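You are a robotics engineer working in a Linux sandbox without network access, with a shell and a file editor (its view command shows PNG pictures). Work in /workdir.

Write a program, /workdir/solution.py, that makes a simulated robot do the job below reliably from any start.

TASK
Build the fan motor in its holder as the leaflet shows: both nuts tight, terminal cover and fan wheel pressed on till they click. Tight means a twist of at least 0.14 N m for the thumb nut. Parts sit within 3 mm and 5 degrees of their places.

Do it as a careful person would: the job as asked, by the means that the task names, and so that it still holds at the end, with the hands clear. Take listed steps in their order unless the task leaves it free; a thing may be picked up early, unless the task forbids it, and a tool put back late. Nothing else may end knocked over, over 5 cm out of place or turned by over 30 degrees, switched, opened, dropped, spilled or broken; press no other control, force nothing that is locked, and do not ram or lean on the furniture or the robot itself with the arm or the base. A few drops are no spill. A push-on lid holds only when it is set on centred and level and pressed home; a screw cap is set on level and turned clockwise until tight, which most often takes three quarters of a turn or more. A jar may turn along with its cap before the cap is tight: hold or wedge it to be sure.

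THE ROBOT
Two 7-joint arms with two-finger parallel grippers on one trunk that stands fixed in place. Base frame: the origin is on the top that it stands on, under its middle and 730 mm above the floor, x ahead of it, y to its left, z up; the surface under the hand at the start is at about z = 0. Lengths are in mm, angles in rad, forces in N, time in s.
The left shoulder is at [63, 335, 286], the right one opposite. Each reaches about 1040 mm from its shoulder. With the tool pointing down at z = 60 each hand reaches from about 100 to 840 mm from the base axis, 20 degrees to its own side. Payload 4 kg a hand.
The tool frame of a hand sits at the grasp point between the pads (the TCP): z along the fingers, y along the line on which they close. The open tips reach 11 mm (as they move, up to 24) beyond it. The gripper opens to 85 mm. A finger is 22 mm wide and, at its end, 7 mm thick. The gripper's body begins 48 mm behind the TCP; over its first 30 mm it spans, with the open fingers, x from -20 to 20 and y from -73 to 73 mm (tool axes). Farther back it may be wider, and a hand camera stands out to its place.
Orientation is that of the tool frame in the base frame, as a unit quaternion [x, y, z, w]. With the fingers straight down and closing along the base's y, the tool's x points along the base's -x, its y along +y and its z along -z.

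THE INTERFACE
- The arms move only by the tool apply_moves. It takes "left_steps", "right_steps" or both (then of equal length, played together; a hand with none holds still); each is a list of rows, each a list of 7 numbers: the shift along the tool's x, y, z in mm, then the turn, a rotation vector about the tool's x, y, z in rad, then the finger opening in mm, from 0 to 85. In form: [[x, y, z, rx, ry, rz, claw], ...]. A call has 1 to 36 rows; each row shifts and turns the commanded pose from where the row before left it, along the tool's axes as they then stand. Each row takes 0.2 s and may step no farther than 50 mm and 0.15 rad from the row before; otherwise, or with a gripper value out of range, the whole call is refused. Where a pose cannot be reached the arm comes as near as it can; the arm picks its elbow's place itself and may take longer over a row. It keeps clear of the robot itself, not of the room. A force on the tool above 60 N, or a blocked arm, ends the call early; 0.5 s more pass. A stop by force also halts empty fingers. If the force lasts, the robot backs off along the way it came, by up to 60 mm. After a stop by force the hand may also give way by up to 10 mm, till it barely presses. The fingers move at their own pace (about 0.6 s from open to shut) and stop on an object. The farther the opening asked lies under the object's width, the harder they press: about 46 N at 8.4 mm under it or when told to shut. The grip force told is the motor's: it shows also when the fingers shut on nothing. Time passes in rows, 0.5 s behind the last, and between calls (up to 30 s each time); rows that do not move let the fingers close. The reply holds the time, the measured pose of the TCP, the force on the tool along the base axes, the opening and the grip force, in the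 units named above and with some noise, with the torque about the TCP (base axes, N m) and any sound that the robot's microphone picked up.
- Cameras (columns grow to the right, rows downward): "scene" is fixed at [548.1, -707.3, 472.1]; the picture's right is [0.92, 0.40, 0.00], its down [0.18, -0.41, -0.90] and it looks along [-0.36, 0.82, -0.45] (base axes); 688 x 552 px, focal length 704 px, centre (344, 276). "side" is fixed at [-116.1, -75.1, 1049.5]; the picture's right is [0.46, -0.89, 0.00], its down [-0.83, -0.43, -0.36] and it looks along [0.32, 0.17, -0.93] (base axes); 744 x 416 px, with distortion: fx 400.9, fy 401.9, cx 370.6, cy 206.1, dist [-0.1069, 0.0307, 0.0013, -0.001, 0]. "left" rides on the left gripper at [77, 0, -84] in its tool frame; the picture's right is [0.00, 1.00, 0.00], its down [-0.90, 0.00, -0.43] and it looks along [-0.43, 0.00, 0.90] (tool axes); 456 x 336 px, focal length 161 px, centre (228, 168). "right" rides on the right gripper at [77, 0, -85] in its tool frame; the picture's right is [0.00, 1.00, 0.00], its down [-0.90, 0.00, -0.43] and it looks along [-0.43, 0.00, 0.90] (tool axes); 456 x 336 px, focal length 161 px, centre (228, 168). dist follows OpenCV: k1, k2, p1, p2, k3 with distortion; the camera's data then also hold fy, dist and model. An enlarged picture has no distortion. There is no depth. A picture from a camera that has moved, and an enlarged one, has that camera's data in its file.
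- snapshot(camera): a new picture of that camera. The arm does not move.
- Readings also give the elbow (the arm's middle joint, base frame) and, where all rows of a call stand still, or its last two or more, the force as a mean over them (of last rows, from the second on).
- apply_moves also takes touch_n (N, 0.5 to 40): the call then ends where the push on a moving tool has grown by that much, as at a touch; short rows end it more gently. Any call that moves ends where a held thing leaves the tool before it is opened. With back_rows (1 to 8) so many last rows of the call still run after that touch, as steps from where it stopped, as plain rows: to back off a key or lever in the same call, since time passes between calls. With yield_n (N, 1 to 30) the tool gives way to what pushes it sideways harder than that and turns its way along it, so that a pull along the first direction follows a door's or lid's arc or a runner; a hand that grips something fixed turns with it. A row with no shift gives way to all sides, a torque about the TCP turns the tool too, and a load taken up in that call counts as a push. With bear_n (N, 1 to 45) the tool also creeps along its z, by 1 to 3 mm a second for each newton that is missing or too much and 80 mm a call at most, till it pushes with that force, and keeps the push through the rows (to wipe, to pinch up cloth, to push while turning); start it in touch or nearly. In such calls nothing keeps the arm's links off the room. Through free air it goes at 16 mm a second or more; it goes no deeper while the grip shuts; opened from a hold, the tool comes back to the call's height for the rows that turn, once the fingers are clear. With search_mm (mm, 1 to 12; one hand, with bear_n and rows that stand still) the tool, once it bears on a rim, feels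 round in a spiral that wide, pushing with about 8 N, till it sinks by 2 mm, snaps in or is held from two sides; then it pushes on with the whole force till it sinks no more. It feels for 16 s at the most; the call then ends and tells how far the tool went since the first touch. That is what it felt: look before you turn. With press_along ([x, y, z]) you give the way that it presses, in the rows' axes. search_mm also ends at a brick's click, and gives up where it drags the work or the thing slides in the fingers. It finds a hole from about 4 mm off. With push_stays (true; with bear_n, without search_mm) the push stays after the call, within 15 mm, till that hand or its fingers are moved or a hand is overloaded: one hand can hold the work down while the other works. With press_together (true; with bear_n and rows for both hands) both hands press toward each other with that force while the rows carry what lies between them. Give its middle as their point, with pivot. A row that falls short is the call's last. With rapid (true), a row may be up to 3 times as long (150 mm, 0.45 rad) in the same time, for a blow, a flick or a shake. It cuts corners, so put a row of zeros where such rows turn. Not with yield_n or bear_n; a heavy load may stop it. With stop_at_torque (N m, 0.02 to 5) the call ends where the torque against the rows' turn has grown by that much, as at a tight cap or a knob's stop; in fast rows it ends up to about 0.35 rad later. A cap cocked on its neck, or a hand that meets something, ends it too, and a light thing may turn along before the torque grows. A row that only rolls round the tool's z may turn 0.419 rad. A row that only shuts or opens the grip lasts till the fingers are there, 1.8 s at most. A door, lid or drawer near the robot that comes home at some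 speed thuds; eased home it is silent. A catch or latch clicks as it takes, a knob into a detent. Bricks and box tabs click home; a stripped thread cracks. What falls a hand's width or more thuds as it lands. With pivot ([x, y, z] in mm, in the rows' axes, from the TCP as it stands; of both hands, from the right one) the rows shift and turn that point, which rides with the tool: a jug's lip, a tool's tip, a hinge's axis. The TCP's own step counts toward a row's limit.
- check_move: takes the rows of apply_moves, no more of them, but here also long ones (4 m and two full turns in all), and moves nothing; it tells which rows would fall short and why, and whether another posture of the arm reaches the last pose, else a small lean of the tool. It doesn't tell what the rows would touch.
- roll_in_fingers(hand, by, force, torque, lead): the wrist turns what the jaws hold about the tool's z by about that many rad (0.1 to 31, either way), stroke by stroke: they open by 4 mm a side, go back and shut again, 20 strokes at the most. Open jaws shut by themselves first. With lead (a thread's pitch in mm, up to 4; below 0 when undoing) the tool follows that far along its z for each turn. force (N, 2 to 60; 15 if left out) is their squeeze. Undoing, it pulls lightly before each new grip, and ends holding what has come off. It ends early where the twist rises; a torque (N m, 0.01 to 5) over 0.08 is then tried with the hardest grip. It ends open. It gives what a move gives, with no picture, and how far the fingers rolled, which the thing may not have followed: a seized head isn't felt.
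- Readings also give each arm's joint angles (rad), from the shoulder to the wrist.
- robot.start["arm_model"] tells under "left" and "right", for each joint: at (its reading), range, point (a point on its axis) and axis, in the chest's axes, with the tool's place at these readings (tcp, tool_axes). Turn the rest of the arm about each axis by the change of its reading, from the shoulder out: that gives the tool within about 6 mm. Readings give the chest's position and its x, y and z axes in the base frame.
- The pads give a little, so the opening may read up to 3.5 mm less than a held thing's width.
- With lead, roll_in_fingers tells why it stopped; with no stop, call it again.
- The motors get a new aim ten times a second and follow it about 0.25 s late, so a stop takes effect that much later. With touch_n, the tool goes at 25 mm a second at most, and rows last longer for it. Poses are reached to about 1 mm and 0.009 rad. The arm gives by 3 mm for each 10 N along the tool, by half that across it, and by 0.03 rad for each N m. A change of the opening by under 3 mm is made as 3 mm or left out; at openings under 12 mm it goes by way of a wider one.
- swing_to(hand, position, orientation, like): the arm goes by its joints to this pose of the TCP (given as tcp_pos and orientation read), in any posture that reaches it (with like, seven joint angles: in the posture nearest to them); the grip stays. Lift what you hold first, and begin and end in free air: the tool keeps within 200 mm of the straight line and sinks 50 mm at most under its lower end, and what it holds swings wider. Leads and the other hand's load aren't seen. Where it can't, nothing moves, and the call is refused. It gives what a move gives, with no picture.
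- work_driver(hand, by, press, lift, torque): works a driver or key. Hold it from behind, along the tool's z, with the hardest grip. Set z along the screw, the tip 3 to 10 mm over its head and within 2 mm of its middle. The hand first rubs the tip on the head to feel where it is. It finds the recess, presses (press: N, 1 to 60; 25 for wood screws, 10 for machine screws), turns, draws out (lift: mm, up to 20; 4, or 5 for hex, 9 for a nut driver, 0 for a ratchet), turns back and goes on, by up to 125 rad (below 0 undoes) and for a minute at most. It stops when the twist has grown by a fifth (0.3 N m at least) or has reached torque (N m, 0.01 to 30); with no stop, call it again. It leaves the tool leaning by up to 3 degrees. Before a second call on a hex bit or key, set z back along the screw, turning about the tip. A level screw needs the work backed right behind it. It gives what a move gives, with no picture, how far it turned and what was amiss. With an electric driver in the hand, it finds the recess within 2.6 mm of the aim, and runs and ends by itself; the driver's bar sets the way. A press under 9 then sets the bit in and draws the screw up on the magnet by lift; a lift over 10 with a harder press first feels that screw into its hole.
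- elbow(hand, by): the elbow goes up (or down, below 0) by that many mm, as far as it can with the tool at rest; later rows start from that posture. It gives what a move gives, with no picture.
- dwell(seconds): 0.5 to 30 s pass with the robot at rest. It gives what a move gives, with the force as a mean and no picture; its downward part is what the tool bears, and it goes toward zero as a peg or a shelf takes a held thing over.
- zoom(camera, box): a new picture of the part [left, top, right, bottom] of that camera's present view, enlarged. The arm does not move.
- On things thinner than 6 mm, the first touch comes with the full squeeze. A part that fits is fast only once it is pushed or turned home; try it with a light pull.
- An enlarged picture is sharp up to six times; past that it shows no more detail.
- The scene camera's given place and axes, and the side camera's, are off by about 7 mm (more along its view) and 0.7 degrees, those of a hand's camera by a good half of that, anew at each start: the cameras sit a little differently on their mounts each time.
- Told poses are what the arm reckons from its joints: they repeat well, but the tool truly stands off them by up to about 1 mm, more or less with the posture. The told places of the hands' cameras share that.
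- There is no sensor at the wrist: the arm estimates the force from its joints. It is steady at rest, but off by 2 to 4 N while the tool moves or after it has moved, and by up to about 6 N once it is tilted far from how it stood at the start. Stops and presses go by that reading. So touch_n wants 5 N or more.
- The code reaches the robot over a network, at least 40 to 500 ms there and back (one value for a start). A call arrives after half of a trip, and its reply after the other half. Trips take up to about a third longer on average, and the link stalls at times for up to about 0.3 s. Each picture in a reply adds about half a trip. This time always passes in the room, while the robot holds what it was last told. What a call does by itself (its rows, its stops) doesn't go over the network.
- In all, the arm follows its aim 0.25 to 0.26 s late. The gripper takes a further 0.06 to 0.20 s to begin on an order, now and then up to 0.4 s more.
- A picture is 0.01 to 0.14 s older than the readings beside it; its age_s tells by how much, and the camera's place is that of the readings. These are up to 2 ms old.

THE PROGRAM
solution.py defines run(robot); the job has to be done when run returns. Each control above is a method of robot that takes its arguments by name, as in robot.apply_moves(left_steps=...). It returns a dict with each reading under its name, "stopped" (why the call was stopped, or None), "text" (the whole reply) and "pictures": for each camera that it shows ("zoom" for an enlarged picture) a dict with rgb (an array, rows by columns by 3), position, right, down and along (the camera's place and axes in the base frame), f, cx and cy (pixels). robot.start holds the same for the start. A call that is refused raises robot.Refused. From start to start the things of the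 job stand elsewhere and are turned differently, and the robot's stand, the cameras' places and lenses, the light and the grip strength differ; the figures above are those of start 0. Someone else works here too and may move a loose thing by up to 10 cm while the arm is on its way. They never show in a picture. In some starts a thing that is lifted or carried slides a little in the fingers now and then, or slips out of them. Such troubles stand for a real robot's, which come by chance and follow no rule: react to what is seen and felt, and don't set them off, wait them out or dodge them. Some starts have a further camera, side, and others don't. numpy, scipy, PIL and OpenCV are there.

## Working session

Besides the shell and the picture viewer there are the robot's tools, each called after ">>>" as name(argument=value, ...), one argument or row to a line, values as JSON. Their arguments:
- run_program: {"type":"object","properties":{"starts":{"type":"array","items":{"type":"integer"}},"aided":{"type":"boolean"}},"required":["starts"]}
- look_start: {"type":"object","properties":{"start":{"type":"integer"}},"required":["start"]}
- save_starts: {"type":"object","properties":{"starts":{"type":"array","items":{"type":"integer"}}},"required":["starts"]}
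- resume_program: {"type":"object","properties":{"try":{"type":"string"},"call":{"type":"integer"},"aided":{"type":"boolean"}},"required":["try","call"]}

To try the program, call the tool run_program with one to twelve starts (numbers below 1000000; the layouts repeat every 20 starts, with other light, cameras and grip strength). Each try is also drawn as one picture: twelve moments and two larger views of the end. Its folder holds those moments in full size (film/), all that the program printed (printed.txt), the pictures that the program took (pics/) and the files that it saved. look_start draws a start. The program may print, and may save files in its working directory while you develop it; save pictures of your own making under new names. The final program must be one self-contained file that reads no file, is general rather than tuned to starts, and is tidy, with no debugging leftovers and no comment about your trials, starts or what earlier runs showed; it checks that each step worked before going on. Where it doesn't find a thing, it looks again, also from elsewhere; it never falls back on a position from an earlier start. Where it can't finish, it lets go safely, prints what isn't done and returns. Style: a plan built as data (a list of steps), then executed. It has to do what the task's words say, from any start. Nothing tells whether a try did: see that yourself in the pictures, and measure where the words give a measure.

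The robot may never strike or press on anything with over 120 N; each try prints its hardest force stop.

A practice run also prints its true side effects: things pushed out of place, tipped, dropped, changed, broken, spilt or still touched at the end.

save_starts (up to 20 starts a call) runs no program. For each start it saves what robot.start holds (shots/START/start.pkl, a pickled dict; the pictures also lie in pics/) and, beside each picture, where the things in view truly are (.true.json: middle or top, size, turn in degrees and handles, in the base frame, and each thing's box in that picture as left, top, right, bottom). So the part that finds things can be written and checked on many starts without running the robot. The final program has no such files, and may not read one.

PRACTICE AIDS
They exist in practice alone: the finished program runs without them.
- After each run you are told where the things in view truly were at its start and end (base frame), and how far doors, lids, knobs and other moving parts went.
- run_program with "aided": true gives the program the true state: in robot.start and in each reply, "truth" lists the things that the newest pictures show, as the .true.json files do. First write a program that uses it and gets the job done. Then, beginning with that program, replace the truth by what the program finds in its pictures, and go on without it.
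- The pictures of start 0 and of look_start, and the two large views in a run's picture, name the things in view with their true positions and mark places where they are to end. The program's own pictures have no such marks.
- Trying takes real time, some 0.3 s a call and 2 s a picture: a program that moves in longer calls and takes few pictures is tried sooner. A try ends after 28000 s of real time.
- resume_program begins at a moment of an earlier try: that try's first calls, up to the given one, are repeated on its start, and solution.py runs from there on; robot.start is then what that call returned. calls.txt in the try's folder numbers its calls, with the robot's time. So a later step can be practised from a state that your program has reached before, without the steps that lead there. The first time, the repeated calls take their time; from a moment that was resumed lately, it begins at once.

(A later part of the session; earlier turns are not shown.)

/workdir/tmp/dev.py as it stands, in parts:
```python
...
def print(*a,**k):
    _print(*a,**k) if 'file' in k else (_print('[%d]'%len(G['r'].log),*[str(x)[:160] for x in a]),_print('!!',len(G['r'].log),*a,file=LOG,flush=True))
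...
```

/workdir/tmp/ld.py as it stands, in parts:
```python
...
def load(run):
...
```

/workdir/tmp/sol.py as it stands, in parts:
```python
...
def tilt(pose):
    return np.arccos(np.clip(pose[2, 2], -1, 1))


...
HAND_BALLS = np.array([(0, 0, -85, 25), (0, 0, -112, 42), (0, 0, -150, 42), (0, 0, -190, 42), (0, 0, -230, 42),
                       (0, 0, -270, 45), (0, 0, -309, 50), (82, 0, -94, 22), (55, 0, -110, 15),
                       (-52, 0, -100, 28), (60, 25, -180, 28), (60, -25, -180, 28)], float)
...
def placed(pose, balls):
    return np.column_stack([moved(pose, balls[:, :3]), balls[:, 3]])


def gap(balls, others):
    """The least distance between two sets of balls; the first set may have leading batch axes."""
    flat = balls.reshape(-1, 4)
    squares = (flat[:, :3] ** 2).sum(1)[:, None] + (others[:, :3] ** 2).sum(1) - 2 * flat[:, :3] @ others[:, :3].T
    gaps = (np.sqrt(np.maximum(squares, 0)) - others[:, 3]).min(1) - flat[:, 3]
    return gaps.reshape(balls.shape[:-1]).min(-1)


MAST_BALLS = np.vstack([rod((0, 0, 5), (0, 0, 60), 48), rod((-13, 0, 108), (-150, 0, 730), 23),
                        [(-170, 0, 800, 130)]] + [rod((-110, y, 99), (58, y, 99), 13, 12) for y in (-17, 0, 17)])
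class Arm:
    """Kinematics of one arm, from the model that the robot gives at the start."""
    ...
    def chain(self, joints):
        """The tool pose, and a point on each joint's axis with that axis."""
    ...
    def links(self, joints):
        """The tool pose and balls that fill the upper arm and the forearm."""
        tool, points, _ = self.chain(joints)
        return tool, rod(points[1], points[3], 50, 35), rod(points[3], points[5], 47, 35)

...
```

```bash
cd /workdir && ls runs/018 runs/018/* | head -60; cat tmp/sw.py; cat tmp/calls.py; cat tmp/ld.py; cat tmp/fitpics.py
```

```text
import sys,glob; sys.path.insert(0,'/workdir/tmp')
from ld import *
rows=[]
for run in sys.argv[1:]:
    d=pickle.load(open(run+'/log.pkl','rb')); R=dict(d['start']); arms={s:Arm(s,d['start']) for s in('left','right')}; seen=set()
    for i,e in enumerate(d['log'],1):
        if e['name']=='swing_to':
            h=e['kw']['hand']; a=np.array(R[h+'_joint angles']); b=np.array(e['kw']['like'])
            T=[arms[h].chain(q)[0] for q in np.linspace(a,b,40)]; p=np.array([t[:3,3] for t in T]); u=unit(p[-1]-p[0])
            t=np.clip((p-p[0])@u,0,np.linalg.norm(p[-1]-p[0])); dev=np.linalg.norm(p-p[0]-t[:,None]*u,axis=1).max(); dev2=np.linalg.norm(p-np.linspace(p[0],p[-1],40),axis=1).max(); sink=min(p[0,2],p[-1,2])-p[:,2].min()
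            got=np.abs(np.array(e['reply'][h+'_joint angles'])-b).max() if 'reply' in e else -1
            if 'refused' in e and tuple(b.round(2)) not in seen or dev>170 or sink>35 or (got>0.3 and not e['reply']['stopped']):
                seen.add(tuple(b.round(2))); print(run[-7:],i,h,'REF' if 'refused' in e else 'ok ','dev %.0f %.0f sink %.0f got %.2f'%(dev,dev2,sink,got),'dt %.0f'%(e['reply']['time']-R['time']) if 'reply' in e else '',*((a,b,p[0].round(),p[-1].round()) if 'refused' in e else ()))
        R.update(e.get('reply',{}))
import sys,pickle,numpy as np
def show(run,a,b):
    d=pickle.load(open(f'runs/{run}/log.pkl','rb'))
    for i,e in list(enumerate(d['log'],1))[a-1:b]:
        r=e.get('reply',{}); kw=e['kw']
        side=kw.get('hand') or kw.get('camera') or ('left' if 'left_steps' in kw else 'right')
        rows=kw.get(side+'_steps')
        tr=[(t['name'].split()[-1],t['centre']) for t in (r.get('truth') or []) if isinstance(t,dict) and len(sys.argv)>4 and sys.argv[4] in t['name']]
        print(i,e['name'],side,len(rows) if rows else '',rows[-1][6] if rows else '','t',r.get('time'),r.get(side+'_tcp_pos'),'w',r.get(side+'_gripper_width'),'g',r.get(side+'_grip_force'),'F',r.get(side+'_wrist_force'),(r.get('stopped') or '')[-70:],r.get('heard') or '',tr or '',e.get('refused',''))
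show(sys.argv[1],int(sys.argv[2]),int(sys.argv[3]))
import pickle,glob,json,sys
sys.path.insert(0,'/workdir/tmp')
from sol import *
mat_tone=(lambda f,c={}: lambda p: c.setdefault(id(p['rgb']),(p,f(p)))[1] if id(p['rgb']) not in c else c[id(p['rgb'])][1])(mat_tone)
def load(run):
    d=pickle.load(open(run+'/log.pkl','rb'))
    files=[f for f in sorted(glob.glob(run+'/pics/*.png'),key=lambda f:int(f.split('/')[-1].split('_')[0])) if not f.split('/')[-1].startswith('000_')]
    out=[];R=dict(d['start']);k=0
    for i,e in enumerate(d['log']):
        if 'reply' not in e: continue
        R.update({a:b for a,b in e['reply'].items() if a!='pictures'})
        for c,p in e['reply']['pictures'].items():
            p=dict(p);p['file']=files[k];k+=1
            side=e['kw'].get('camera')
            out.append(dict(mat=mat_tone(d['start']['pictures'][side]) if side in('left','right') else 0,pic=p,side=side,tag=e['tag'],R=dict(R),call=i+1,extra=e.get('extra')))
    return d,out
def told(p):
    T=shift(*p['position']);T[:3,:3]=Rotation.from_matrix(np.array([p[k] for k in('right','down','along')]).T).as_matrix();return T
def view(o,lens=np.eye(4),tcp=False):
    p=dict(o['pic']);p['rgb']=cv2.imread(p['file'])[:,:,::-1].copy()
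    T=told(p)
    if o['side'] not in('left','right'): return View(p,T,0)
    tool=T@inverse(CAMERA_MOUNT)
    if tcp: tool[:3,3]=o['R'][o['side']+'_tcp_pos']
    v=View(p,tool@CAMERA_MOUNT@lens,o['mat'],[(finger_shape(o['R'][o['side']+'_gripper_width']),tool)]);v.tool=tool;return v
def draw(v,items,scale=1,gamma=0.7,text=''):
    im=(255*(v.rgb[:,:,::-1]/255.)**gamma).astype(np.uint8)
    im=cv2.resize(im,None,fx=scale,fy=scale,interpolation=cv2.INTER_CUBIC)
    for it in items:
        shape,pose=it[:2]
        e=v.edges(shape,pose,it[2] if len(it)>2 else ())
        for u in (v.project(moved(pose,e[:,:3]))+0.5)*scale-0.5:
            cv2.circle(im,(int(u[0]*16),int(u[1]*16)),14 if scale>1 else 8,(255,0,255),-1,cv2.LINE_AA,4)
    if text: cv2.putText(im,text,(3,14),0,0.45,(0,255,255),1)
    return im
def truth(layout):
    T={}
    for f in sorted(glob.glob(f'/workdir/shots/{layout%20}/pics/*.true.json')):
        for t in json.load(open(f))['things']: T[(t['name'],tuple(t['centre']))]=t
    out=[]
    for t in T.values():
        k=t['name'].split()[-1].replace('wheel','fan')
        if k in SHAPES:
            P=standing(*t['centre'][:2],np.radians(t['yaw']))
            if k=='stator': P=P@shift(y=-19)
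            if k=='bracket': P=P@shift(y=-15)
            out.append((k,P))
    return out
def mont(ims,cols,out='/workdir/tmp/m.png'):
    ims=list(ims)
    while len(ims)%cols: ims.append(np.zeros_like(ims[0]))
    cv2.imwrite(out,np.vstack([np.hstack(ims[i:i+cols]) for i in range(0,len(ims),cols)]))
np.set_printoptions(precision=2,suppress=True,linewidth=170)
import sys; sys.path.insert(0,'/workdir/tmp')
from ld import *
def fitpic(run,call,size=(456,336),which=-1,overlay=True):
    run='/workdir/runs/'+run
    d,out=load(run); S=pickle.load(open(run+'/states.pkl','rb'))
    o=[o for o in out if o['call']==call][0]
    v=view(o); fs=[f for f in S['fits'] if f['call']==call]
    items=[]
    if fs and overlay:
        f=fs[which]; v.camera=f['camera']; v.blinds=[(v.blinds[0][0],f['tool'])]
        items=[(SHAPES[f['kind']],f['pose'],[(SHAPES[k],p) for k,p in f['others']])]
    return cv2.resize(draw(v,items,1,0.55,f"{run[-7:]} {call} "+(f"{fs[which]['who']} {fs[which]['support']:.2f}" if fs else '')),size)
if __name__=='__main__':
    a=sys.argv[2:]; mont([fitpic(*x.split(':')[:1],int(x.split(':')[1]),overlay=not x.endswith(':n')) for x in a],int(sys.argv[1]))ls: cannot access 'runs/018': No such file or directory
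ls: cannot access 'runs/018/*': No such file or directory
```

```bash
cd /workdir && ls runs | tail -20; python tmp/sw.py runs/018_* 2>&1 | head -40
```

```text
010_start10
011_start10
012_start10
013_start10
014_start10
015_start10
016_start14
016_start15
016_start16
016_start19
017_start20
017_start21
017_start22
017_start23
017_start24
017_start25
018_start2
018_start4
018_start6
018_start7
_start2 77 right ok  dev 80 174 sink 42 got 0.01 dt 9
_start2 203 right REF dev 10 13 sink 8 got -1.00  [ 0.41  0.83  0.02  1.51 -0.27  1.46 -0.27] [-0.02  0.75 -0.36  2.11 -0.67  0.9   2.62] [ 353. -120.  112.] [252. -73. 108.]
_start4 77 right REF dev 72 78 sink 32 got -1.00  [ 0.55  0.65  0.01  1.96 -0.47  1.16 -0.35] [ 1.83  0.74  0.43  2.13  0.48  0.95 -2.6 ] [216. -85. 113.] [ 245. -126.  108.]
_start4 140 left ok  dev 150 151 sink 48 got 0.07 dt 8
_start4 166 left ok  dev 127 129 sink 54 got 0.02 dt 7
_start4 191 left REF dev 2 3 sink 1 got -1.00  [ 0.75  0.74  0.01  1.72 -0.88  0.96 -0.9 ] [ 0.51  0.82  0.03  1.75 -0.96  1.15  2.54] [ 268. -131.  113.] [314. -65. 108.]
_start7 74 left ok  dev 11 12 sink 0 got 0.69 dt 17
_start7 91 right ok  dev 11 12 sink 0 got 0.71 dt 16
_start7 138 left ok  dev 0 0 sink 0 got 0.40 dt 17
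_start7 155 right ok  dev 0 0 sink 0 got 0.34 dt 18
_start7 266 left ok  dev 11 12 sink 0 got 0.72 dt 17
_start7 283 right ok  dev 11 12 sink 0 got 0.69 dt 17
_start7 330 left ok  dev 0 0 sink 0 got 0.40 dt 17
_start7 347 right ok  dev 0 0 sink 0 got 0.45 dt 17
```

```bash
cd /workdir && python - <<'E'
import sys; sys.path.insert(0,'tmp')
from ld import *
for run,calls in (('018_start2',[203]),('018_start4',[77,191]),('018_start7',[74,91,138,155])):
    d=pickle.load(open('runs/'+run+'/log.pkl','rb')); R=dict(d['start']); arms={s:Arm(s,d['start']) for s in('left','right')}
    for i,e in enumerate(d['log'],1):
        if i in calls:
            h=e['kw']['hand']; a=np.array(R[h+'_joint angles']); b=np.array(e['kw']['like'])
            print(run,i,h,e.get('refused'),'\n from',a,'\n like',b,'\n got ',np.array(e['reply'][h+'_joint angles']) if 'reply' in e else None, 'w',R[h+'_gripper_width'])
            if 'reply' in e: print('   ',e['reply']['text'][:300].replace('\n',' | '))
            lo=[];mast=[]
            for q in np.linspace(a,b,30):
                t,up,fo=arms[h].links(q); B=placed(t,HAND_BALLS); lo.append((B[:,2]-B[:,3]).min()); mast.append(gap(np.vstack([B,fo]),MAST_BALLS))
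            print('  low',np.round(lo)[::3],'mast',np.round(mast)[::3])
        R.update(e.get('reply',{}))
print(arms['left'].limits)
E
```

```text
018_start2 203 right it found no way there; nothing moved 
 from [ 0.41  0.83  0.02  1.51 -0.27  1.46 -0.27] 
 like [-0.02  0.75 -0.36  2.11 -0.67  0.9   2.62] 
 got  None w 21.7
  low [108. 105. 110. 120. 136. 135. 124. 115. 108. 105.] mast [317. 310. 304. 298. 288. 277. 266. 256. 246. 231.]
018_start4 77 right it found no way there; nothing moved 
 from [ 0.55  0.65  0.01  1.96 -0.47  1.16 -0.35] 
 like [ 1.83  0.74  0.43  2.13  0.48  0.95 -2.6 ] 
 got  None w 20.9
  low [110. 104. 105. 112. 121. 119. 112. 105. 102. 102.] mast [191. 165. 142. 123. 109.  99.  93.  90.  86.  74.]
018_start4 191 left it found no way there; nothing moved 
 from [ 0.75  0.74  0.01  1.72 -0.88  0.96 -0.9 ] 
 like [ 0.51  0.82  0.03  1.75 -0.96  1.15  2.54] 
 got  None w 20.9
  low [112. 111. 115. 125. 139. 144. 137. 125. 114. 107.] mast [233. 226. 217. 213. 215. 223. 234. 249. 264. 268.]
018_start7 74 left None 
 from [ 0.74  0.09  0.04  1.57 -0.    1.48  1.54] 
 like [-0.63 -0.   -0.85  1.67 -0.    1.47 -2.16] 
 got  [ 0.06 -0.01 -0.17  1.68 -0.    1.47 -2.17] w 85.2
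    time: 204.1 | left_tcp_pos: [358.2, 258.6, 365.8] | left_orientation: [0.566, 0.825, 0.001, 0.002] | left_wrist_force: [-1.0, -1.1, -0.1] | left_ft_torque: [0.14, -0.63, -0.24] | left_gripper_width: 85.2 | left_grip_force: 0.1 | left_joint angles: [0.059, -0.012, -0.168, 1.682, -0.002, 1.468, -2.168] | left_elbow: 
  low [425. 425. 426. 426. 427. 427. 428. 428. 427. 426.] mast [238. 243. 247. 249. 250. 249. 248. 245. 242. 237.]
018_start7 91 right None 
 from [ 0.75  0.09  0.05  1.57 -0.    1.48  1.53] 
 like [-0.63 -0.   -0.85  1.67 -0.    1.47 -2.16] 
 got  [ 0.07 -0.01 -0.15  1.68 -0.    1.47 -2.16] w 85.2
    time: 243.4 | left_tcp_pos: [400.1, 370.0, 469.6] | left_orientation: [0.344, 0.939, 0.0, -0.001] | left_wrist_force: [0.4, -1.0, 0.6] | left_ft_torque: [0.12, -0.08, -0.23] | left_gripper_width: 85.2 | left_grip_force: 0.1 | left_joint angles: [0.014, 0.086, 0.154, 1.25, -0.012, 1.81, -2.302] | left_elbow: [97.0, 
  low [425. 425. 426. 426. 427. 427. 428. 428. 427. 426.] mast [238. 243. 247. 249. 250. 250. 248. 245. 242. 237.]
018_start7 138 left None 
 from [ 1.    0.06  0.13  1.61 -0.01  1.47 -1.61] 
 like [ 1.4   0.01  0.58  1.66 -0.01  1.47  2.33] 
 got  [1.01 0.02 0.18 1.65 0.   1.47 2.31] w 85.2
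    time: 361.0 | left_tcp_pos: [276.5, 90.3, 365.5] | left_orientation: [-0.003, 1.0, 0.001, 0.001] | left_wrist_force: [-0.1, 0.4, -0.4] | left_ft_torque: [0.03, -0.05, 0.03] | left_gripper_width: 85.2 | left_grip_force: 0.0 | left_joint angles: [1.012, 0.019, 0.182, 1.653, 0.0, 1.47, 2.306] | left_elbow: [70.0, 325.
  low [425. 425. 426. 426. 426. 426. 426. 426. 426. 426.] mast [225. 225. 225. 225. 225. 225. 225. 226. 227. 227.]
018_start7 155 right None 
 from [ 1.04  0.05  0.16  1.62 -0.01  1.47 -1.61] 
 like [ 1.4   0.01  0.58  1.66 -0.01  1.47  2.33] 
 got  [ 1.06  0.02  0.24  1.65 -0.01  1.47  2.32] w 85.2
    time: 404.5 | left_tcp_pos: [399.6, 370.3, 469.9] | left_orientation: [0.343, 0.939, -0.001, 0.002] | left_wrist_force: [-0.2, -0.5, 0.4] | left_ft_torque: [0.07, -0.16, 0.0] | left_gripper_width: 85.2 | left_grip_force: 0.0 | left_joint angles: [0.086, 0.08, 0.237, 1.253, -0.023, 1.808, -2.293] | left_elbow: [96.2
  low [425. 425. 425. 425. 425. 426. 426. 426. 426. 426.] mast [225. 225. 225. 225. 225. 225. 226. 226. 227. 228.]
[[-3.05  3.05]
 [-2.2   2.2 ]
 [-3.05  3.05]
 [ 0.03  2.53]
 [-3.05  3.05]
 [-2.04  2.04]
 [-3.05  3.05]]
```

```bash
cd /workdir && python - <<'E'
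import sys; sys.path.insert(0,'tmp')
from ld import *
import glob
rows=[]
for run in sorted(glob.glob('runs/01[678]_*')):
    d=pickle.load(open(run+'/log.pkl','rb')); R=dict(d['start']); arms={s:Arm(s,d['start']) for s in('left','right')}
    for i,e in enumerate(d['log'],1):
        if e['name']=='swing_to':
            h=e['kw']['hand']; a=np.array(R[h+'_joint angles']); b=np.array(e['kw']['like'])
            t0,t1=arms[h].chain(a)[0],arms[h].chain(b)[0]
            rows.append((run[5:],i,h,'refused' in e,a,b,180-np.degrees(tilt(t0)),180-np.degrees(tilt(t1)),R[h+'_gripper_width'],R[h+'_grip_force'],t0[2,3],t1[2,3]))
        R.update(e.get('reply',{}))
print(len(rows))
seen=set()
for r in rows:
    key=(r[0],tuple(r[5].round(2)))
    if key in seen: continue
    if r[3] or abs(r[5][6])>2.45 or (r[6]>25 and r[7]>25):
        seen.add(key); print(r[0],r[1],r[2][0],'REF' if r[3] else 'ok ',r[4][4:],r[5][4:],'lean %.0f %.0f w %.0f g %.0f z %.0f %.0f'%r[6:])
E
```

```text
Traceback (most recent call last):
  File "<stdin>", line 6, in <module>
FileNotFoundError: [Errno 2] No such file or directory: 'runs/016_start14/log.pkl'
```

```bash
cd /workdir && cat > tmp/sw2.py <<'E'
import sys; sys.path.insert(0,'tmp')
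from ld import *
import glob
rows=[]
for run in sorted(x for a in sys.argv[1:] for x in glob.glob(a+'/log.pkl')):
    d=pickle.load(open(run,'rb')); R=dict(d['start']); arms={s:Arm(s,d['start']) for s in('left','right')}
    for i,e in enumerate(d['log'],1):
        if e['name']=='swing_to':
            h=e['kw']['hand']; a=np.array(R[h+'_joint angles']); b=np.array(e['kw']['like'])
            t0,t1=arms[h].chain(a)[0],arms[h].chain(b)[0]
            rows.append((run[5:-8],i,h,'refused' in e,a,b,180-np.degrees(tilt(t0)),180-np.degrees(tilt(t1)),R[h+'_gripper_width'],R[h+'_grip_force'],t0[2,3],t1[2,3]))
        R.update(e.get('reply',{}))
print(len(rows))
seen=set()
for r in rows:
    key=(r[0],tuple(r[5].round(2)))
    if key in seen: continue
    if r[3] or abs(r[5][6])>2.5 or (r[6]>35 and r[7]>35):
        seen.add(key); print(r[0],r[1],r[2][0],'REF' if r[3] else 'ok ',r[4][4:],r[5][4:],'lean %.0f %.0f w %.0f g %.0f z %.0f %.0f'%r[6:])
E
python tmp/sw2.py 'runs/01[78]_*'
```

```text
900
017_start20 2 l ok  [-0.14  1.36 -2.54] [-0.01  1.53  2.53] lean 0 0 w 85 g 0 z 314 366
017_start20 10 l ok  [-0.    1.52  2.52] [-0.02  1.54  2.74] lean 0 0 w 85 g 0 z 365 366
017_start20 27 r ok  [-0.    1.53  2.52] [-0.02  1.54  2.74] lean 0 0 w 85 g 0 z 366 366
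017_start20 35 r ok  [-0.02  1.54  2.74] [-0.03  1.16 -2.62] lean 0 0 w 85 g 0 z 366 150
017_start20 38 r ok  [-0.05  1.17 -2.6 ] [-0.03  1.06 -2.55] lean 0 0 w 85 g 0 z 150 165
017_start21 2 l ok  [-0.12  1.25 -2.35] [-0.01  1.53  2.53] lean 0 0 w 85 g 0 z 260 366
017_start21 10 l ok  [-0.    1.52  2.52] [-0.02  1.54  2.74] lean 0 0 w 85 g 0 z 366 366
017_start21 35 r ok  [-0.02  1.54  2.74] [-0.03  1.23 -2.73] lean 0 0 w 85 g 0 z 365 150
017_start21 38 r ok  [-0.05  1.24 -2.73] [-0.03  1.1  -2.68] lean 0 0 w 85 g 0 z 151 165
017_start21 158 l ok  [0.18 0.86 0.6 ] [0.37 0.74 2.81] lean 11 0 w 85 g 0 z 136 101
017_start22 2 l ok  [0.45 1.55 2.35] [-0.01  1.53  2.53] lean 0 0 w 85 g 0 z 355 366
017_start22 10 l ok  [-0.01  1.52  2.53] [-0.02  1.54  2.74] lean 0 0 w 85 g 0 z 366 366
017_start22 19 r ok  [-0.01  1.81 -2.3 ] [-0.01  1.53  2.53] lean 0 0 w 85 g 0 z 470 366
017_start22 35 r ok  [-0.02  1.54  2.74] [-0.03  1.08 -2.57] lean 0 0 w 85 g 0 z 365 150
017_start23 2 l ok  [0.18 1.45 2.55] [-0.01  1.53  2.53] lean 0 0 w 85 g 0 z 344 366
017_start23 10 l ok  [-0.01  1.53  2.52] [-0.02  1.54  2.74] lean 0 0 w 85 g 0 z 366 366
017_start23 19 r ok  [-0.01  1.81 -2.31] [-0.01  1.53  2.53] lean 0 0 w 85 g 0 z 470 366
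017_start23 27 r ok  [-0.    1.53  2.52] [-0.02  1.54  2.74] lean 0 0 w 85 g 0 z 366 366
017_start23 35 r ok  [-0.03  1.53  2.75] [-0.03  1.   -2.53] lean 0 0 w 85 g 0 z 365 150
017_start23 57 l ok  [-0.    0.91  0.72] [-0.03  0.96 -2.51] lean 0 0 w 85 g 0 z 166 150
017_start24 2 l ok  [0.41 1.5  2.64] [-0.01  1.53  2.53] lean 0 0 w 85 g 0 z 341 366
017_start24 10 l ok  [-0.    1.52  2.52] [-0.02  1.54  2.74] lean 0 0 w 85 g 0 z 365 366
017_start24 35 r ok  [-0.03  1.53  2.75] [-0.03  1.17 -2.62] lean 0 0 w 85 g 0 z 366 150
017_start24 38 r ok  [-0.05  1.18 -2.6 ] [-0.03  1.07 -2.55] lean 0 0 w 85 g 0 z 150 165
017_start24 115 r ok  [-0.02  1.81 -2.29] [-0.13  0.87 -2.69] lean 0 11 w 33 g 0 z 470 113
017_start25 2 l ok  [0.01 1.22 2.37] [-0.01  1.53  2.53] lean 0 0 w 85 g 0 z 263 366
017_start25 10 l ok  [0.   1.52 2.52] [-0.02  1.54  2.74] lean 0 0 w 85 g 0 z 366 366
017_start25 19 r ok  [-0.02  1.81 -2.3 ] [-0.01  1.53  2.53] lean 0 0 w 85 g 0 z 469 366
017_start25 27 r ok  [0.   1.52 2.51] [-0.02  1.54  2.74] lean 0 0 w 85 g 0 z 366 366
017_start25 35 r ok  [-0.02  1.54  2.74] [-0.03  0.99 -2.76] lean 0 0 w 85 g 0 z 365 150
017_start25 38 r ok  [-0.04  0.99 -2.75] [-0.02  0.92 -2.69] lean 0 0 w 85 g 0 z 150 165
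017_start25 57 l ok  [-0.    0.79  0.6 ] [-0.03  0.82 -2.63] lean 0 0 w 85 g 0 z 165 150
017_start25 60 l ok  [-0.03  0.82 -2.62] [-0.02  0.79 -2.52] lean 0 0 w 85 g 0 z 150 165
018_start2 2 l ok  [0.39 1.52 2.37] [-0.01  1.53  2.53] lean 0 0 w 85 g 0 z 353 366
018_start2 10 l ok  [-0.    1.53  2.53] [-0.02  1.54  2.74] lean 0 0 w 85 g 0 z 366 366
018_start2 19 r ok  [-0.01  1.81 -2.31] [-0.01  1.53  2.53] lean 0 0 w 85 g 0 z 470 366
018_start2 27 r ok  [-0.    1.53  2.52] [-0.02  1.54  2.74] lean 0 0 w 85 g 0 z 366 366
018_start2 35 r ok  [-0.02  1.54  2.74] [-0.03  1.07 -2.58] lean 0 0 w 85 g 0 z 366 150
018_start2 77 r ok  [ 1.03  0.94 -2.45] [-0.78  0.99 -0.28] lean 45 45 w 22 g 20 z 119 109
018_start2 95 r ok  [-0.02  1.81 -2.29] [ 0.36  0.97 -2.52] lean 0 44 w 33 g 0 z 470 111
018_start2 104 r ok  [ 0.41  1.   -2.58] [-0.29  1.55 -0.25] lean 44 45 w 22 g 21 z 112 109
018_start2 139 l ok  [-0.01  1.81 -2.3 ] [0.12 1.06 2.78] lean 0 29 w 60 g 0 z 470 128
018_start2 142 l ok  [0.12 1.06 2.77] [-0.38  0.91  2.84] lean 29 29 w 60 g 0 z 128 128
018_start2 145 l ok  [-0.36  0.9   2.82] [ 0.25  0.96 -2.85] lean 29 29 w 60 g 0 z 128 128
018_start2 203 r REF [-0.27  1.46 -0.27] [-0.67  0.9   2.62] lean 40 50 w 22 g 21 z 112 108
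018_start4 2 l ok  [0.61 1.42 2.42] [-0.01  1.53  2.53] lean 0 0 w 85 g 0 z 279 366
018_start4 10 l ok  [-0.01  1.52  2.52] [-0.02  1.54  2.74] lean 0 0 w 85 g 0 z 366 366
018_start4 35 r ok  [-0.02  1.54  2.74] [-0.03  1.16 -2.61] lean 0 0 w 85 g 0 z 365 150
018_start4 38 r ok  [-0.04  1.17 -2.61] [-0.03  1.06 -2.54] lean 0 0 w 85 g 0 z 150 165
018_start4 77 r REF [-0.47  1.16 -0.35] [ 0.48  0.95 -2.6 ] lean 40 50 w 21 g 35 z 113 108
018_start4 79 r ok  [-0.46  1.2  -0.38] [-0.33  1.4  -0.32] lean 40 40 w 21 g 35 z 132 113
018_start4 140 l ok  [1.06 0.82 0.76] [-0.85  1.31  2.44] lean 41 50 w 21 g 36 z 112 144
018_start4 166 l ok  [0.64 1.29 0.74] [-1.06  1.08  2.5 ] lean 40 50 w 21 g 35 z 112 108
018_start4 191 l REF [-0.88  0.96 -0.9 ] [-0.96  1.15  2.54] lean 39 50 w 21 g 34 z 113 108
018_start4 193 l ok  [-0.88  0.97 -0.91] [-0.54  1.75  2.58] lean 39 50 w 21 g 35 z 118 109
018_start4 207 l ok  [-0.04  1.   -1.12] [0.35 0.96 2.79] lean 0 0 w 60 g 0 z 125 125
018_start4 211 l ok  [0.35 0.96 2.79] [0.17 1.21 2.88] lean 0 29 w 60 g 0 z 124 157
018_start4 215 l ok  [0.22 1.1  2.84] [-0.31  0.97  2.87] lean 29 29 w 60 g 0 z 122 122
018_start4 218 l ok  [-0.3   0.96  2.85] [ 0.36  0.9  -2.77] lean 28 29 w 60 g 0 z 122 122
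018_start6 2 l ok  [0.14 1.39 2.52] [-0.01  1.53  2.53] lean 0 0 w 85 g 0 z 320 366
018_start6 10 l ok  [-0.    1.53  2.52] [-0.02  1.54  2.74] lean 0 0 w 85 g 0 z 365 366
018_start6 19 r ok  [-0.01  1.81 -2.31] [-0.01  1.53  2.53] lean 0 0 w 85 g 0 z 471 366
018_start6 27 r ok  [-0.    1.53  2.52] [-0.02  1.54  2.74] lean 0 0 w 85 g 0 z 366 366
018_start6 35 r ok  [-0.02  1.54  2.74] [-0.03  0.99 -2.54] lean 0 0 w 85 g 0 z 365 150
018_start6 57 l ok  [0.   0.91 0.72] [-0.03  0.96 -2.5 ] lean 0 0 w 85 g 0 z 165 150
018_start6 76 l ok  [0.82 0.99 0.66] [-0.86  1.49  2.12] lean 40 50 w 76 g 27 z 105 207
018_start6 98 l ok  [0.61 1.52 0.98] [1.   0.84 0.78] lean 40 40 w 26 g 0 z 141 113
018_start6 108 l ok  [0.97 0.92 0.86] [-0.59  1.88  2.47] lean 40 50 w 14 g 21 z 147 109
018_start6 195 l ok  [-0.01  1.26  0.14] [0.38 1.1  2.82] lean 0 0 w 60 g 0 z 300 125
018_start7 2 l ok  [0.2  1.29 2.51] [-0.01  1.53  2.53] lean 0 0 w 85 g 0 z 290 366
018_start7 10 l ok  [-0.01  1.52  2.52] [-0.02  1.54  2.74] lean 0 0 w 85 g 0 z 366 366
018_start7 27 r ok  [-0.01  1.53  2.52] [-0.02  1.54  2.74] lean 0 0 w 85 g 0 z 366 366
018_start7 35 r ok  [-0.02  1.53  2.74] [-0.03  0.99 -2.52] lean 0 0 w 85 g 0 z 365 150
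018_start7 57 l ok  [0.01 0.91 0.7 ] [-0.03  0.96 -2.5 ] lean 0 0 w 85 g 0 z 166 150
```

```bash
cd /workdir && for s in 2 4 6; do echo == $s; grep -v "fit calibrate\|   > " runs/018_start$s/trace.txt | cut -c1-210 | head -60; done
```

```text
== 2
STEP 0 find bracket call 0 t 0.0
STEP 1 find parts call 65 t 142.4
  stock 4 stator(434,245) collar(209,-167) cover(505,-52) spacer(319,-58) spacer(278,-100) nut(188,-34) nut(259,105) strap(188,-286) bush(191,162) fan(449,-233) bridge(312,373) bush(299,255) rotor(298,211)  
STEP 2 topple call 65 t 142.4
  pick nut right [259. 105.   0.] lean 45 45 w 21.5 (0.0, 0.0) cost 2.66 call 65 staging
   fit pick nut pic 70 [ 0.31 -0.    0.  ] [0. 0. 0.] sup 0.8 96
     likeness 0.75
   fit pick nut pic 74 [-0.56 -0.05  0.  ] [0. 0. 0.] sup 0.5 94
    holds 22.0 20.4
LAID nut 0 [ 220.  -100.    10.6]
  inspect nut calls 81 92 -> [ 220.1 -100.9    9.9] tilt 91 {(0, np.float64(0.0)): 0.38, (90, np.float64(1.0)): 0.76, (66, np.float64(0.9)): 0.41, (180, np.float64(0.0)): 0.4}
  truth [([220.0, -101.0, 11.0], [22.0, 22.0, 20.0]), ([187.0, -34.0, 10.0], [22.0, 22.0, 20.0])]
  pick nut right [213. -94.  10.] lean 44 45 w 21.5 (0.0, 0.0) cost 2.62 call 92 staging
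   fit pick nut pic 97 [-0.28  0.24  0.  ] [ 0.   0.  -0.3] sup 0.69 133
     likeness 0.66
   fit pick nut pic 101 [-0.08 -0.13  0.  ] [ 0.   0.  -0.5] sup 0.74 129
    holds 22.0 21.4
LAID nut 2 [ 340.   -120.     10.15]
  inspect nut calls 108 119 -> [ 342.7 -119.8    8.8] tilt 180 {(0, np.float64(0.0)): 0.42, (90, np.float64(1.0)): 0.35, (66, np.float64(0.9)): 0.35, (180, np.float64(0.0)): 0.89}
  truth [([342.0, -120.0, 10.0], [22.0, 22.0, 20.0]), ([187.0, -34.0, 10.0], [22.0, 22.0, 20.0])]
NO TOPPLE bush 0
  pick rotor right [298. 211.   0.] lean 40 50 w 30 (0.0, 0.0) cost 2.89 call 119 staging
   fit pick rotor pic 124 [-0.33  0.29  0.  ] [0. 0. 0.] sup 0.94 246
     likeness 0.47
   fit pick rotor pic 128 [-1.09 -0.06  0.  ] [0. 0. 0.] sup 0.63 202
    holds 29.6 19.4
LAID rotor 0 [220. 280.  15.]
  inspect rotor calls 136 147 -> [220.6 281.2  15. ] tilt 91 {(0, np.float64(0.0)): 0.34, (90, np.float64(1.0)): 0.55, (105, np.float64(1.0)): 0.41}
  truth [([221.0, 281.0, 15.0], [30.0, 30.0, 76.0])]
STEP 3 recover call 147 t 417.7
  stock 4 stator(434,244) collar(208,-166) spacer(319,-58) nut(339,-122) nut(188,-33) cover(505,-52) strap(188,-285) spacer(278,-100) bridge(312,373) fan(450,-233) bush(191,163) bush(299,255) rotor(221,280/90) 
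  inspect nut calls 180 191 -> [ 342.7 -119.6    8.9] tilt 180 {(0, np.float64(0.0)): 0.4, (90, np.float64(1.0)): 0.37, (66, np.float64(0.9)): 0.35, (180, np.float64(0.0)): 0.82}
  truth [([342.0, -120.0, 10.0], [22.0, 22.0, 20.0]), ([187.0, -34.0, 10.0], [22.0, 22.0, 20.0])]
  pick nut right [ 343. -120.   19.] lean 40 50 w 21.5 (0.0, 0.0) cost 2.54 call 191 staging
   fit pick nut pic 196 [-0.32  0.58  0.  ] [0. 0. 0.] sup 0.71 154
     likeness 0.68
   fit pick nut pic 200 [-1.31  0.03  0.  ] [0. 0. 0.] sup 0.72 144
    holds 21.7 21.0
!! 203   REFUSED swing_to it found no way there; nothing moved
!! swing_to was refused: it found no way there; nothing moved
!! 204   REFUSED swing_to it found no way there; nothing moved
!! 204 recover: swing_to was refused: it found no way there; nothing moved
!! 205   REFUSED swing_to it found no way there; nothing moved
!! 205 recover: swing_to was refused: it found no way there; nothing moved
!! 206   REFUSED swing_to it found no way there; nothing moved
!! 206 recover: swing_to was refused: it found no way there; nothing moved
!! 207   REFUSED swing_to it found no way there; nothing moved
!! 207 recover: swing_to was refused: it found no way there; nothing moved
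!! 208   REFUSED swing_to it found no way there; nothing moved
!! 208 recover: swing_to was refused: it found no way there; nothing moved
!! 209   REFUSED swing_to it found no way there; nothing moved
!! 209 recover: swing_to was refused: it found no way there; nothing moved
!! 210   REFUSED swing_to it found no way there; nothing moved
!! 210 recover: swing_to was refused: it found no way there; nothing moved
!! 210 recover failed 7 times. Not done: recover
!! 211   REFUSED swing_to it found no way there; nothing moved
!! 211 The hands are not parked: swing_to was refused: it found no way there; nothing moved
END t 586.8 cpu 86.26 MB 222
== 4
STEP 0 find bracket call 0 t 0.0
STEP 1 find parts call 65 t 160.1
  stock 4 nut(147,-67) bridge(172,301) stator(445,264) spacer(179,-182) cover(206,-84) collar(269,-22) fan(396,-190) bush(320,-18) spacer(249,324) nut(234,176) bush(284,302) strap(203,120) rotor(402,445)  
STEP 2 topple call 65 t 160.1
  pick cover right [206. -84.   0.] lean 40 50 w 20.6 (0.0, 0.0) cost 2.45 call 65 staging
   fit pick cover pic 70 [-0.35 -0.63  0.  ] [0.  0.  2.9] sup 1.0 99
     likeness 0.99
   fit pick cover pic 74 [ 0.71 -0.12  0.  ] [ 0.   0.  -0.7] sup 0.72 86
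    holds 20.9 35.2
!! 77   REFUSED swing_to it found no way there; nothing moved
!! swing_to was refused: it found no way there; nothing moved
NO TOPPLE cover 2
NO TOPPLE spacer 0
NO TOPPLE fan 0
STEP 3 recover call 84 t 207.4
  stock 4 strap(203,120) nut(147,-67) bridge(172,301) stator(445,264) cover(300,-80) collar(269,-22) spacer(179,-182) fan(396,-190) bush(320,-18) bush(283,302) nut(234,176) spacer(249,324) rotor(402,445)  
  inspect cover calls 118 129 -> [299.5 -79.6   6.1] tilt 179 {(0, np.float64(0.0)): 0.61, (90, np.float64(0.0)): 0.64, (90, np.float64(1.0)): 0.3, (180, np.float64(0.0)): 0.95}
  truth [([299.0, -79.0, 7.0], [21.0, 13.0, 14.0])]
  pick cover left [299. -80.  13.] lean 41 50 w 20.6 (0.0, 0.0) cost 2.55 call 129 staging
   fit pick cover pic 133 [-0.12 -0.08  0.  ] [0.  0.  0.1] sup 0.99 91
     likeness 0.98
   fit pick cover pic 137 [0.76 0.06 0.  ] [0.  0.  0.2] sup 0.88 67
    holds 20.9 35.6
  cpu 51.1
  inspect cover calls 145 155 -> [361.2 -58.9   5.6] tilt 90 {(0, np.float64(0.0)): 0.49, (90, np.float64(0.0)): 0.94, (90, np.float64(1.0)): 0.33, (180, np.float64(0.0)): 0.64}
  truth [([361.0, -59.0, 6.0], [21.0, 13.0, 14.0])]
  pick cover left [366. -54.   6.] lean 40 50 w 20.6 (0.0, 0.0) cost 2.91 call 155 staging
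   fit pick cover pic 159 [ 0.34 -0.4   0.  ] [ 0.  0. -0.] sup 0.97 91
     likeness 0.96
   fit pick cover pic 163 [0.9  0.83 0.  ] [ 0.   0.  -0.8] sup 0.6 79
    holds 20.9 35.0
  cpu 1.36
  inspect cover calls 170 180 -> [ 260.8 -138.8    6.6] tilt 179 {(0, np.float64(0.0)): 0.7, (90, np.float64(0.0)): 0.58, (90, np.float64(1.0)): 0.42, (180, np.float64(0.0)): 0.7}
  truth [([261.0, -139.0, 7.0], [21.0, 13.0, 14.0])]
  pick cover left [ 261. -139.   13.] lean 39 50 w 20.6 (0.0, 0.0) cost 2.42 call 180 staging
   fit pick cover pic 184 [-0.37 -0.52  0.  ] [ 0.   0.  -0.3] sup 0.73 94
     likeness 0.73
   fit pick cover pic 188 [ 0.26 -0.    0.  ] [ 0.  0. -0.] sup 0.82 62
    holds 20.9 34.0
!! 191   REFUSED swing_to it found no way there; nothing moved
!! swing_to was refused: it found no way there; nothing moved
  inspect spacer calls 198 209 -> [ 178.2 -181.7    9.5] tilt 0 {(0, np.float64(0.0)): 0.78, (90, np.float64(1.0)): 0.36}
  truth [([249.0, 325.0, 10.0], [12.0, 12.0, 19.0]), ([179.0, -182.0, 10.0], [12.0, 12.0, 19.0])]
  inspect spacer calls 209 220 -> [249.  324.5   9.5] tilt 0 {(0, np.float64(0.0)): 0.77, (90, np.float64(1.0)): 0.3}
  truth [([249.0, 325.0, 10.0], [12.0, 12.0, 19.0]), ([179.0, -182.0, 10.0], [12.0, 12.0, 19.0])]
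  inspect fan calls 220 231 -> [ 396.6 -190.3   23.5] tilt 0 {(0, np.float64(0.0)): 0.82, (30, np.float64(0.4)): 0.3}
  truth [([396.0, -197.0, 24.0], [117.0, 120.0, 48.0])]
END t 686.1 cpu 141.28 MB 221
== 6
STEP 0 find bracket call 0 t 0.0
STEP 1 find parts call 65 t 147.9
  stock 4 cover(180,-61) spacer(395,119) stator(281,339) nut(197,-241) bush(263,-192) spacer(140,-222) bush(201,-136) bridge(480,265) collar(275,-94) nut(191,27) fan(445,-285) rotor(116,262) strap(160,180/180) 
STEP 2 topple call 65 t 147.9
  pick bridge left [480. 265.   0.] lean 40 50 w 76 (0.0, 0.0) cost 2.23 call 65 staging
   fit pick bridge pic 69 [-0.18  0.1   0.  ] [0. 0. 0.] sup 0.83 378
     likeness 0.55
   fit pick bridge pic 73 [-0.04 -0.25  0.  ] [0.  0.  0.2] sup 0.8 348
    holds 76.0 26.8
LAID bridge 0 [ 420. -140.   11.]
  inspect bridge calls 81 91 -> [ 420.6 -139.5   10.8] tilt 90 {(0, np.float64(0.0)): 0.27, (90, np.float64(0.0)): 0.91, (180, np.float64(0.0)): 0.23}
  truth [([421.0, -140.0, 11.0], [76.0, 22.0, 14.0])]
  pick bridge left [ 416. -144.   11.] lean 40 50 w 76 (0.0, 0.0) cost 3.82 call 91 staging
   fit pick bridge pic 95 [0.01 0.2  0.  ] [ 0.   0.  -0.2] sup 0.8 186
     likeness 0.21
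!! the bridge is not where it was seen
  pick collar left [275. -94.   0.] lean 40 50 w 15 (0.0, 0.0) cost 2.51 call 96 staging
   fit pick collar pic 100 [0.48 0.4  0.  ] [0. 0. 0.] sup 0.98 152
     likeness 0.94
   fit pick collar pic 104 [ 0.15 -0.2   0.  ] [0. 0. 0.] sup 0.88 117
    holds 14.0 21.0
LAID collar 0 [ 320.  -120.     7.5]
  inspect collar calls 112 122 -> [ 332.7 -119.8    4. ] tilt 0 {(0, np.float64(0.0)): 0.95, (90, np.float64(1.0)): 0.37}
  truth [([321.0, -120.0, 13.0], [15.0, 15.0, 8.0])]
  WRONG
NO TOPPLE nut 1
STEP 3 recover call 122 t 288.4
  stock 4 spacer(394,119) cover(180,-61) nut(197,-242) collar(333,-121) stator(281,339) bush(201,-136) bush(263,-192) nut(190,27) fan(444,-285) spacer(141,-223) rotor(115,261) strap(160,182) bridge(419,-139/90)
  inspect bridge calls 155 166 -> [ 420.7 -139.6   11.1] tilt 90 {(0, np.float64(0.0)): 0.3, (90, np.float64(0.0)): 0.91, (180, np.float64(0.0)): 0.24}
  truth [([421.0, -140.0, 11.0], [76.0, 22.0, 14.0])]
  pick bridge right [ 416. -144.   11.] lean 40 50 w 76 (0.0, 0.0) cost 2.5 call 166 staging
   fit pick bridge pic 171 [0.22 0.5  0.  ] [0. 0. 0.] sup 0.88 384
     likeness 0.45
!! the bridge is not where it was seen
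  inspect collar calls 172 183 -> [ 332.7 -120.1    4. ] tilt 0 {(0, np.float64(0.0)): 0.95, (90, np.float64(1.0)): 0.37}
  truth [([321.0, -120.0, 13.0], [15.0, 15.0, 8.0])]
  inspect nut calls 183 197 -> [ 197.2 -241.7    9.8] tilt 0 {(0, np.float64(0.0)): 0.87, (90, np.float64(1.0)): 0.34, (66, np.float64(0.9)): 0.38, (180, np.float64(0.0)): 0.36}
  truth [([190.0, 28.0, 10.0], [22.0, 22.0, 20.0]), ([197.0, -242.0, 10.0], [22.0, 22.0, 20.0])]
  inspect nut calls 197 207 -> [190.1  28.1   9.8] tilt 0 {(0, np.float64(0.0)): 0.89, (90, np.float64(1.0)): 0.39, (66, np.float64(0.9)): 0.38, (180, np.float64(0.0)): 0.38}
  truth [([190.0, 28.0, 10.0], [22.0, 22.0, 20.0]), ([197.0, -242.0, 10.0], [22.0, 22.0, 20.0])]
END t 544.1 cpu 61.43 MB 222
```

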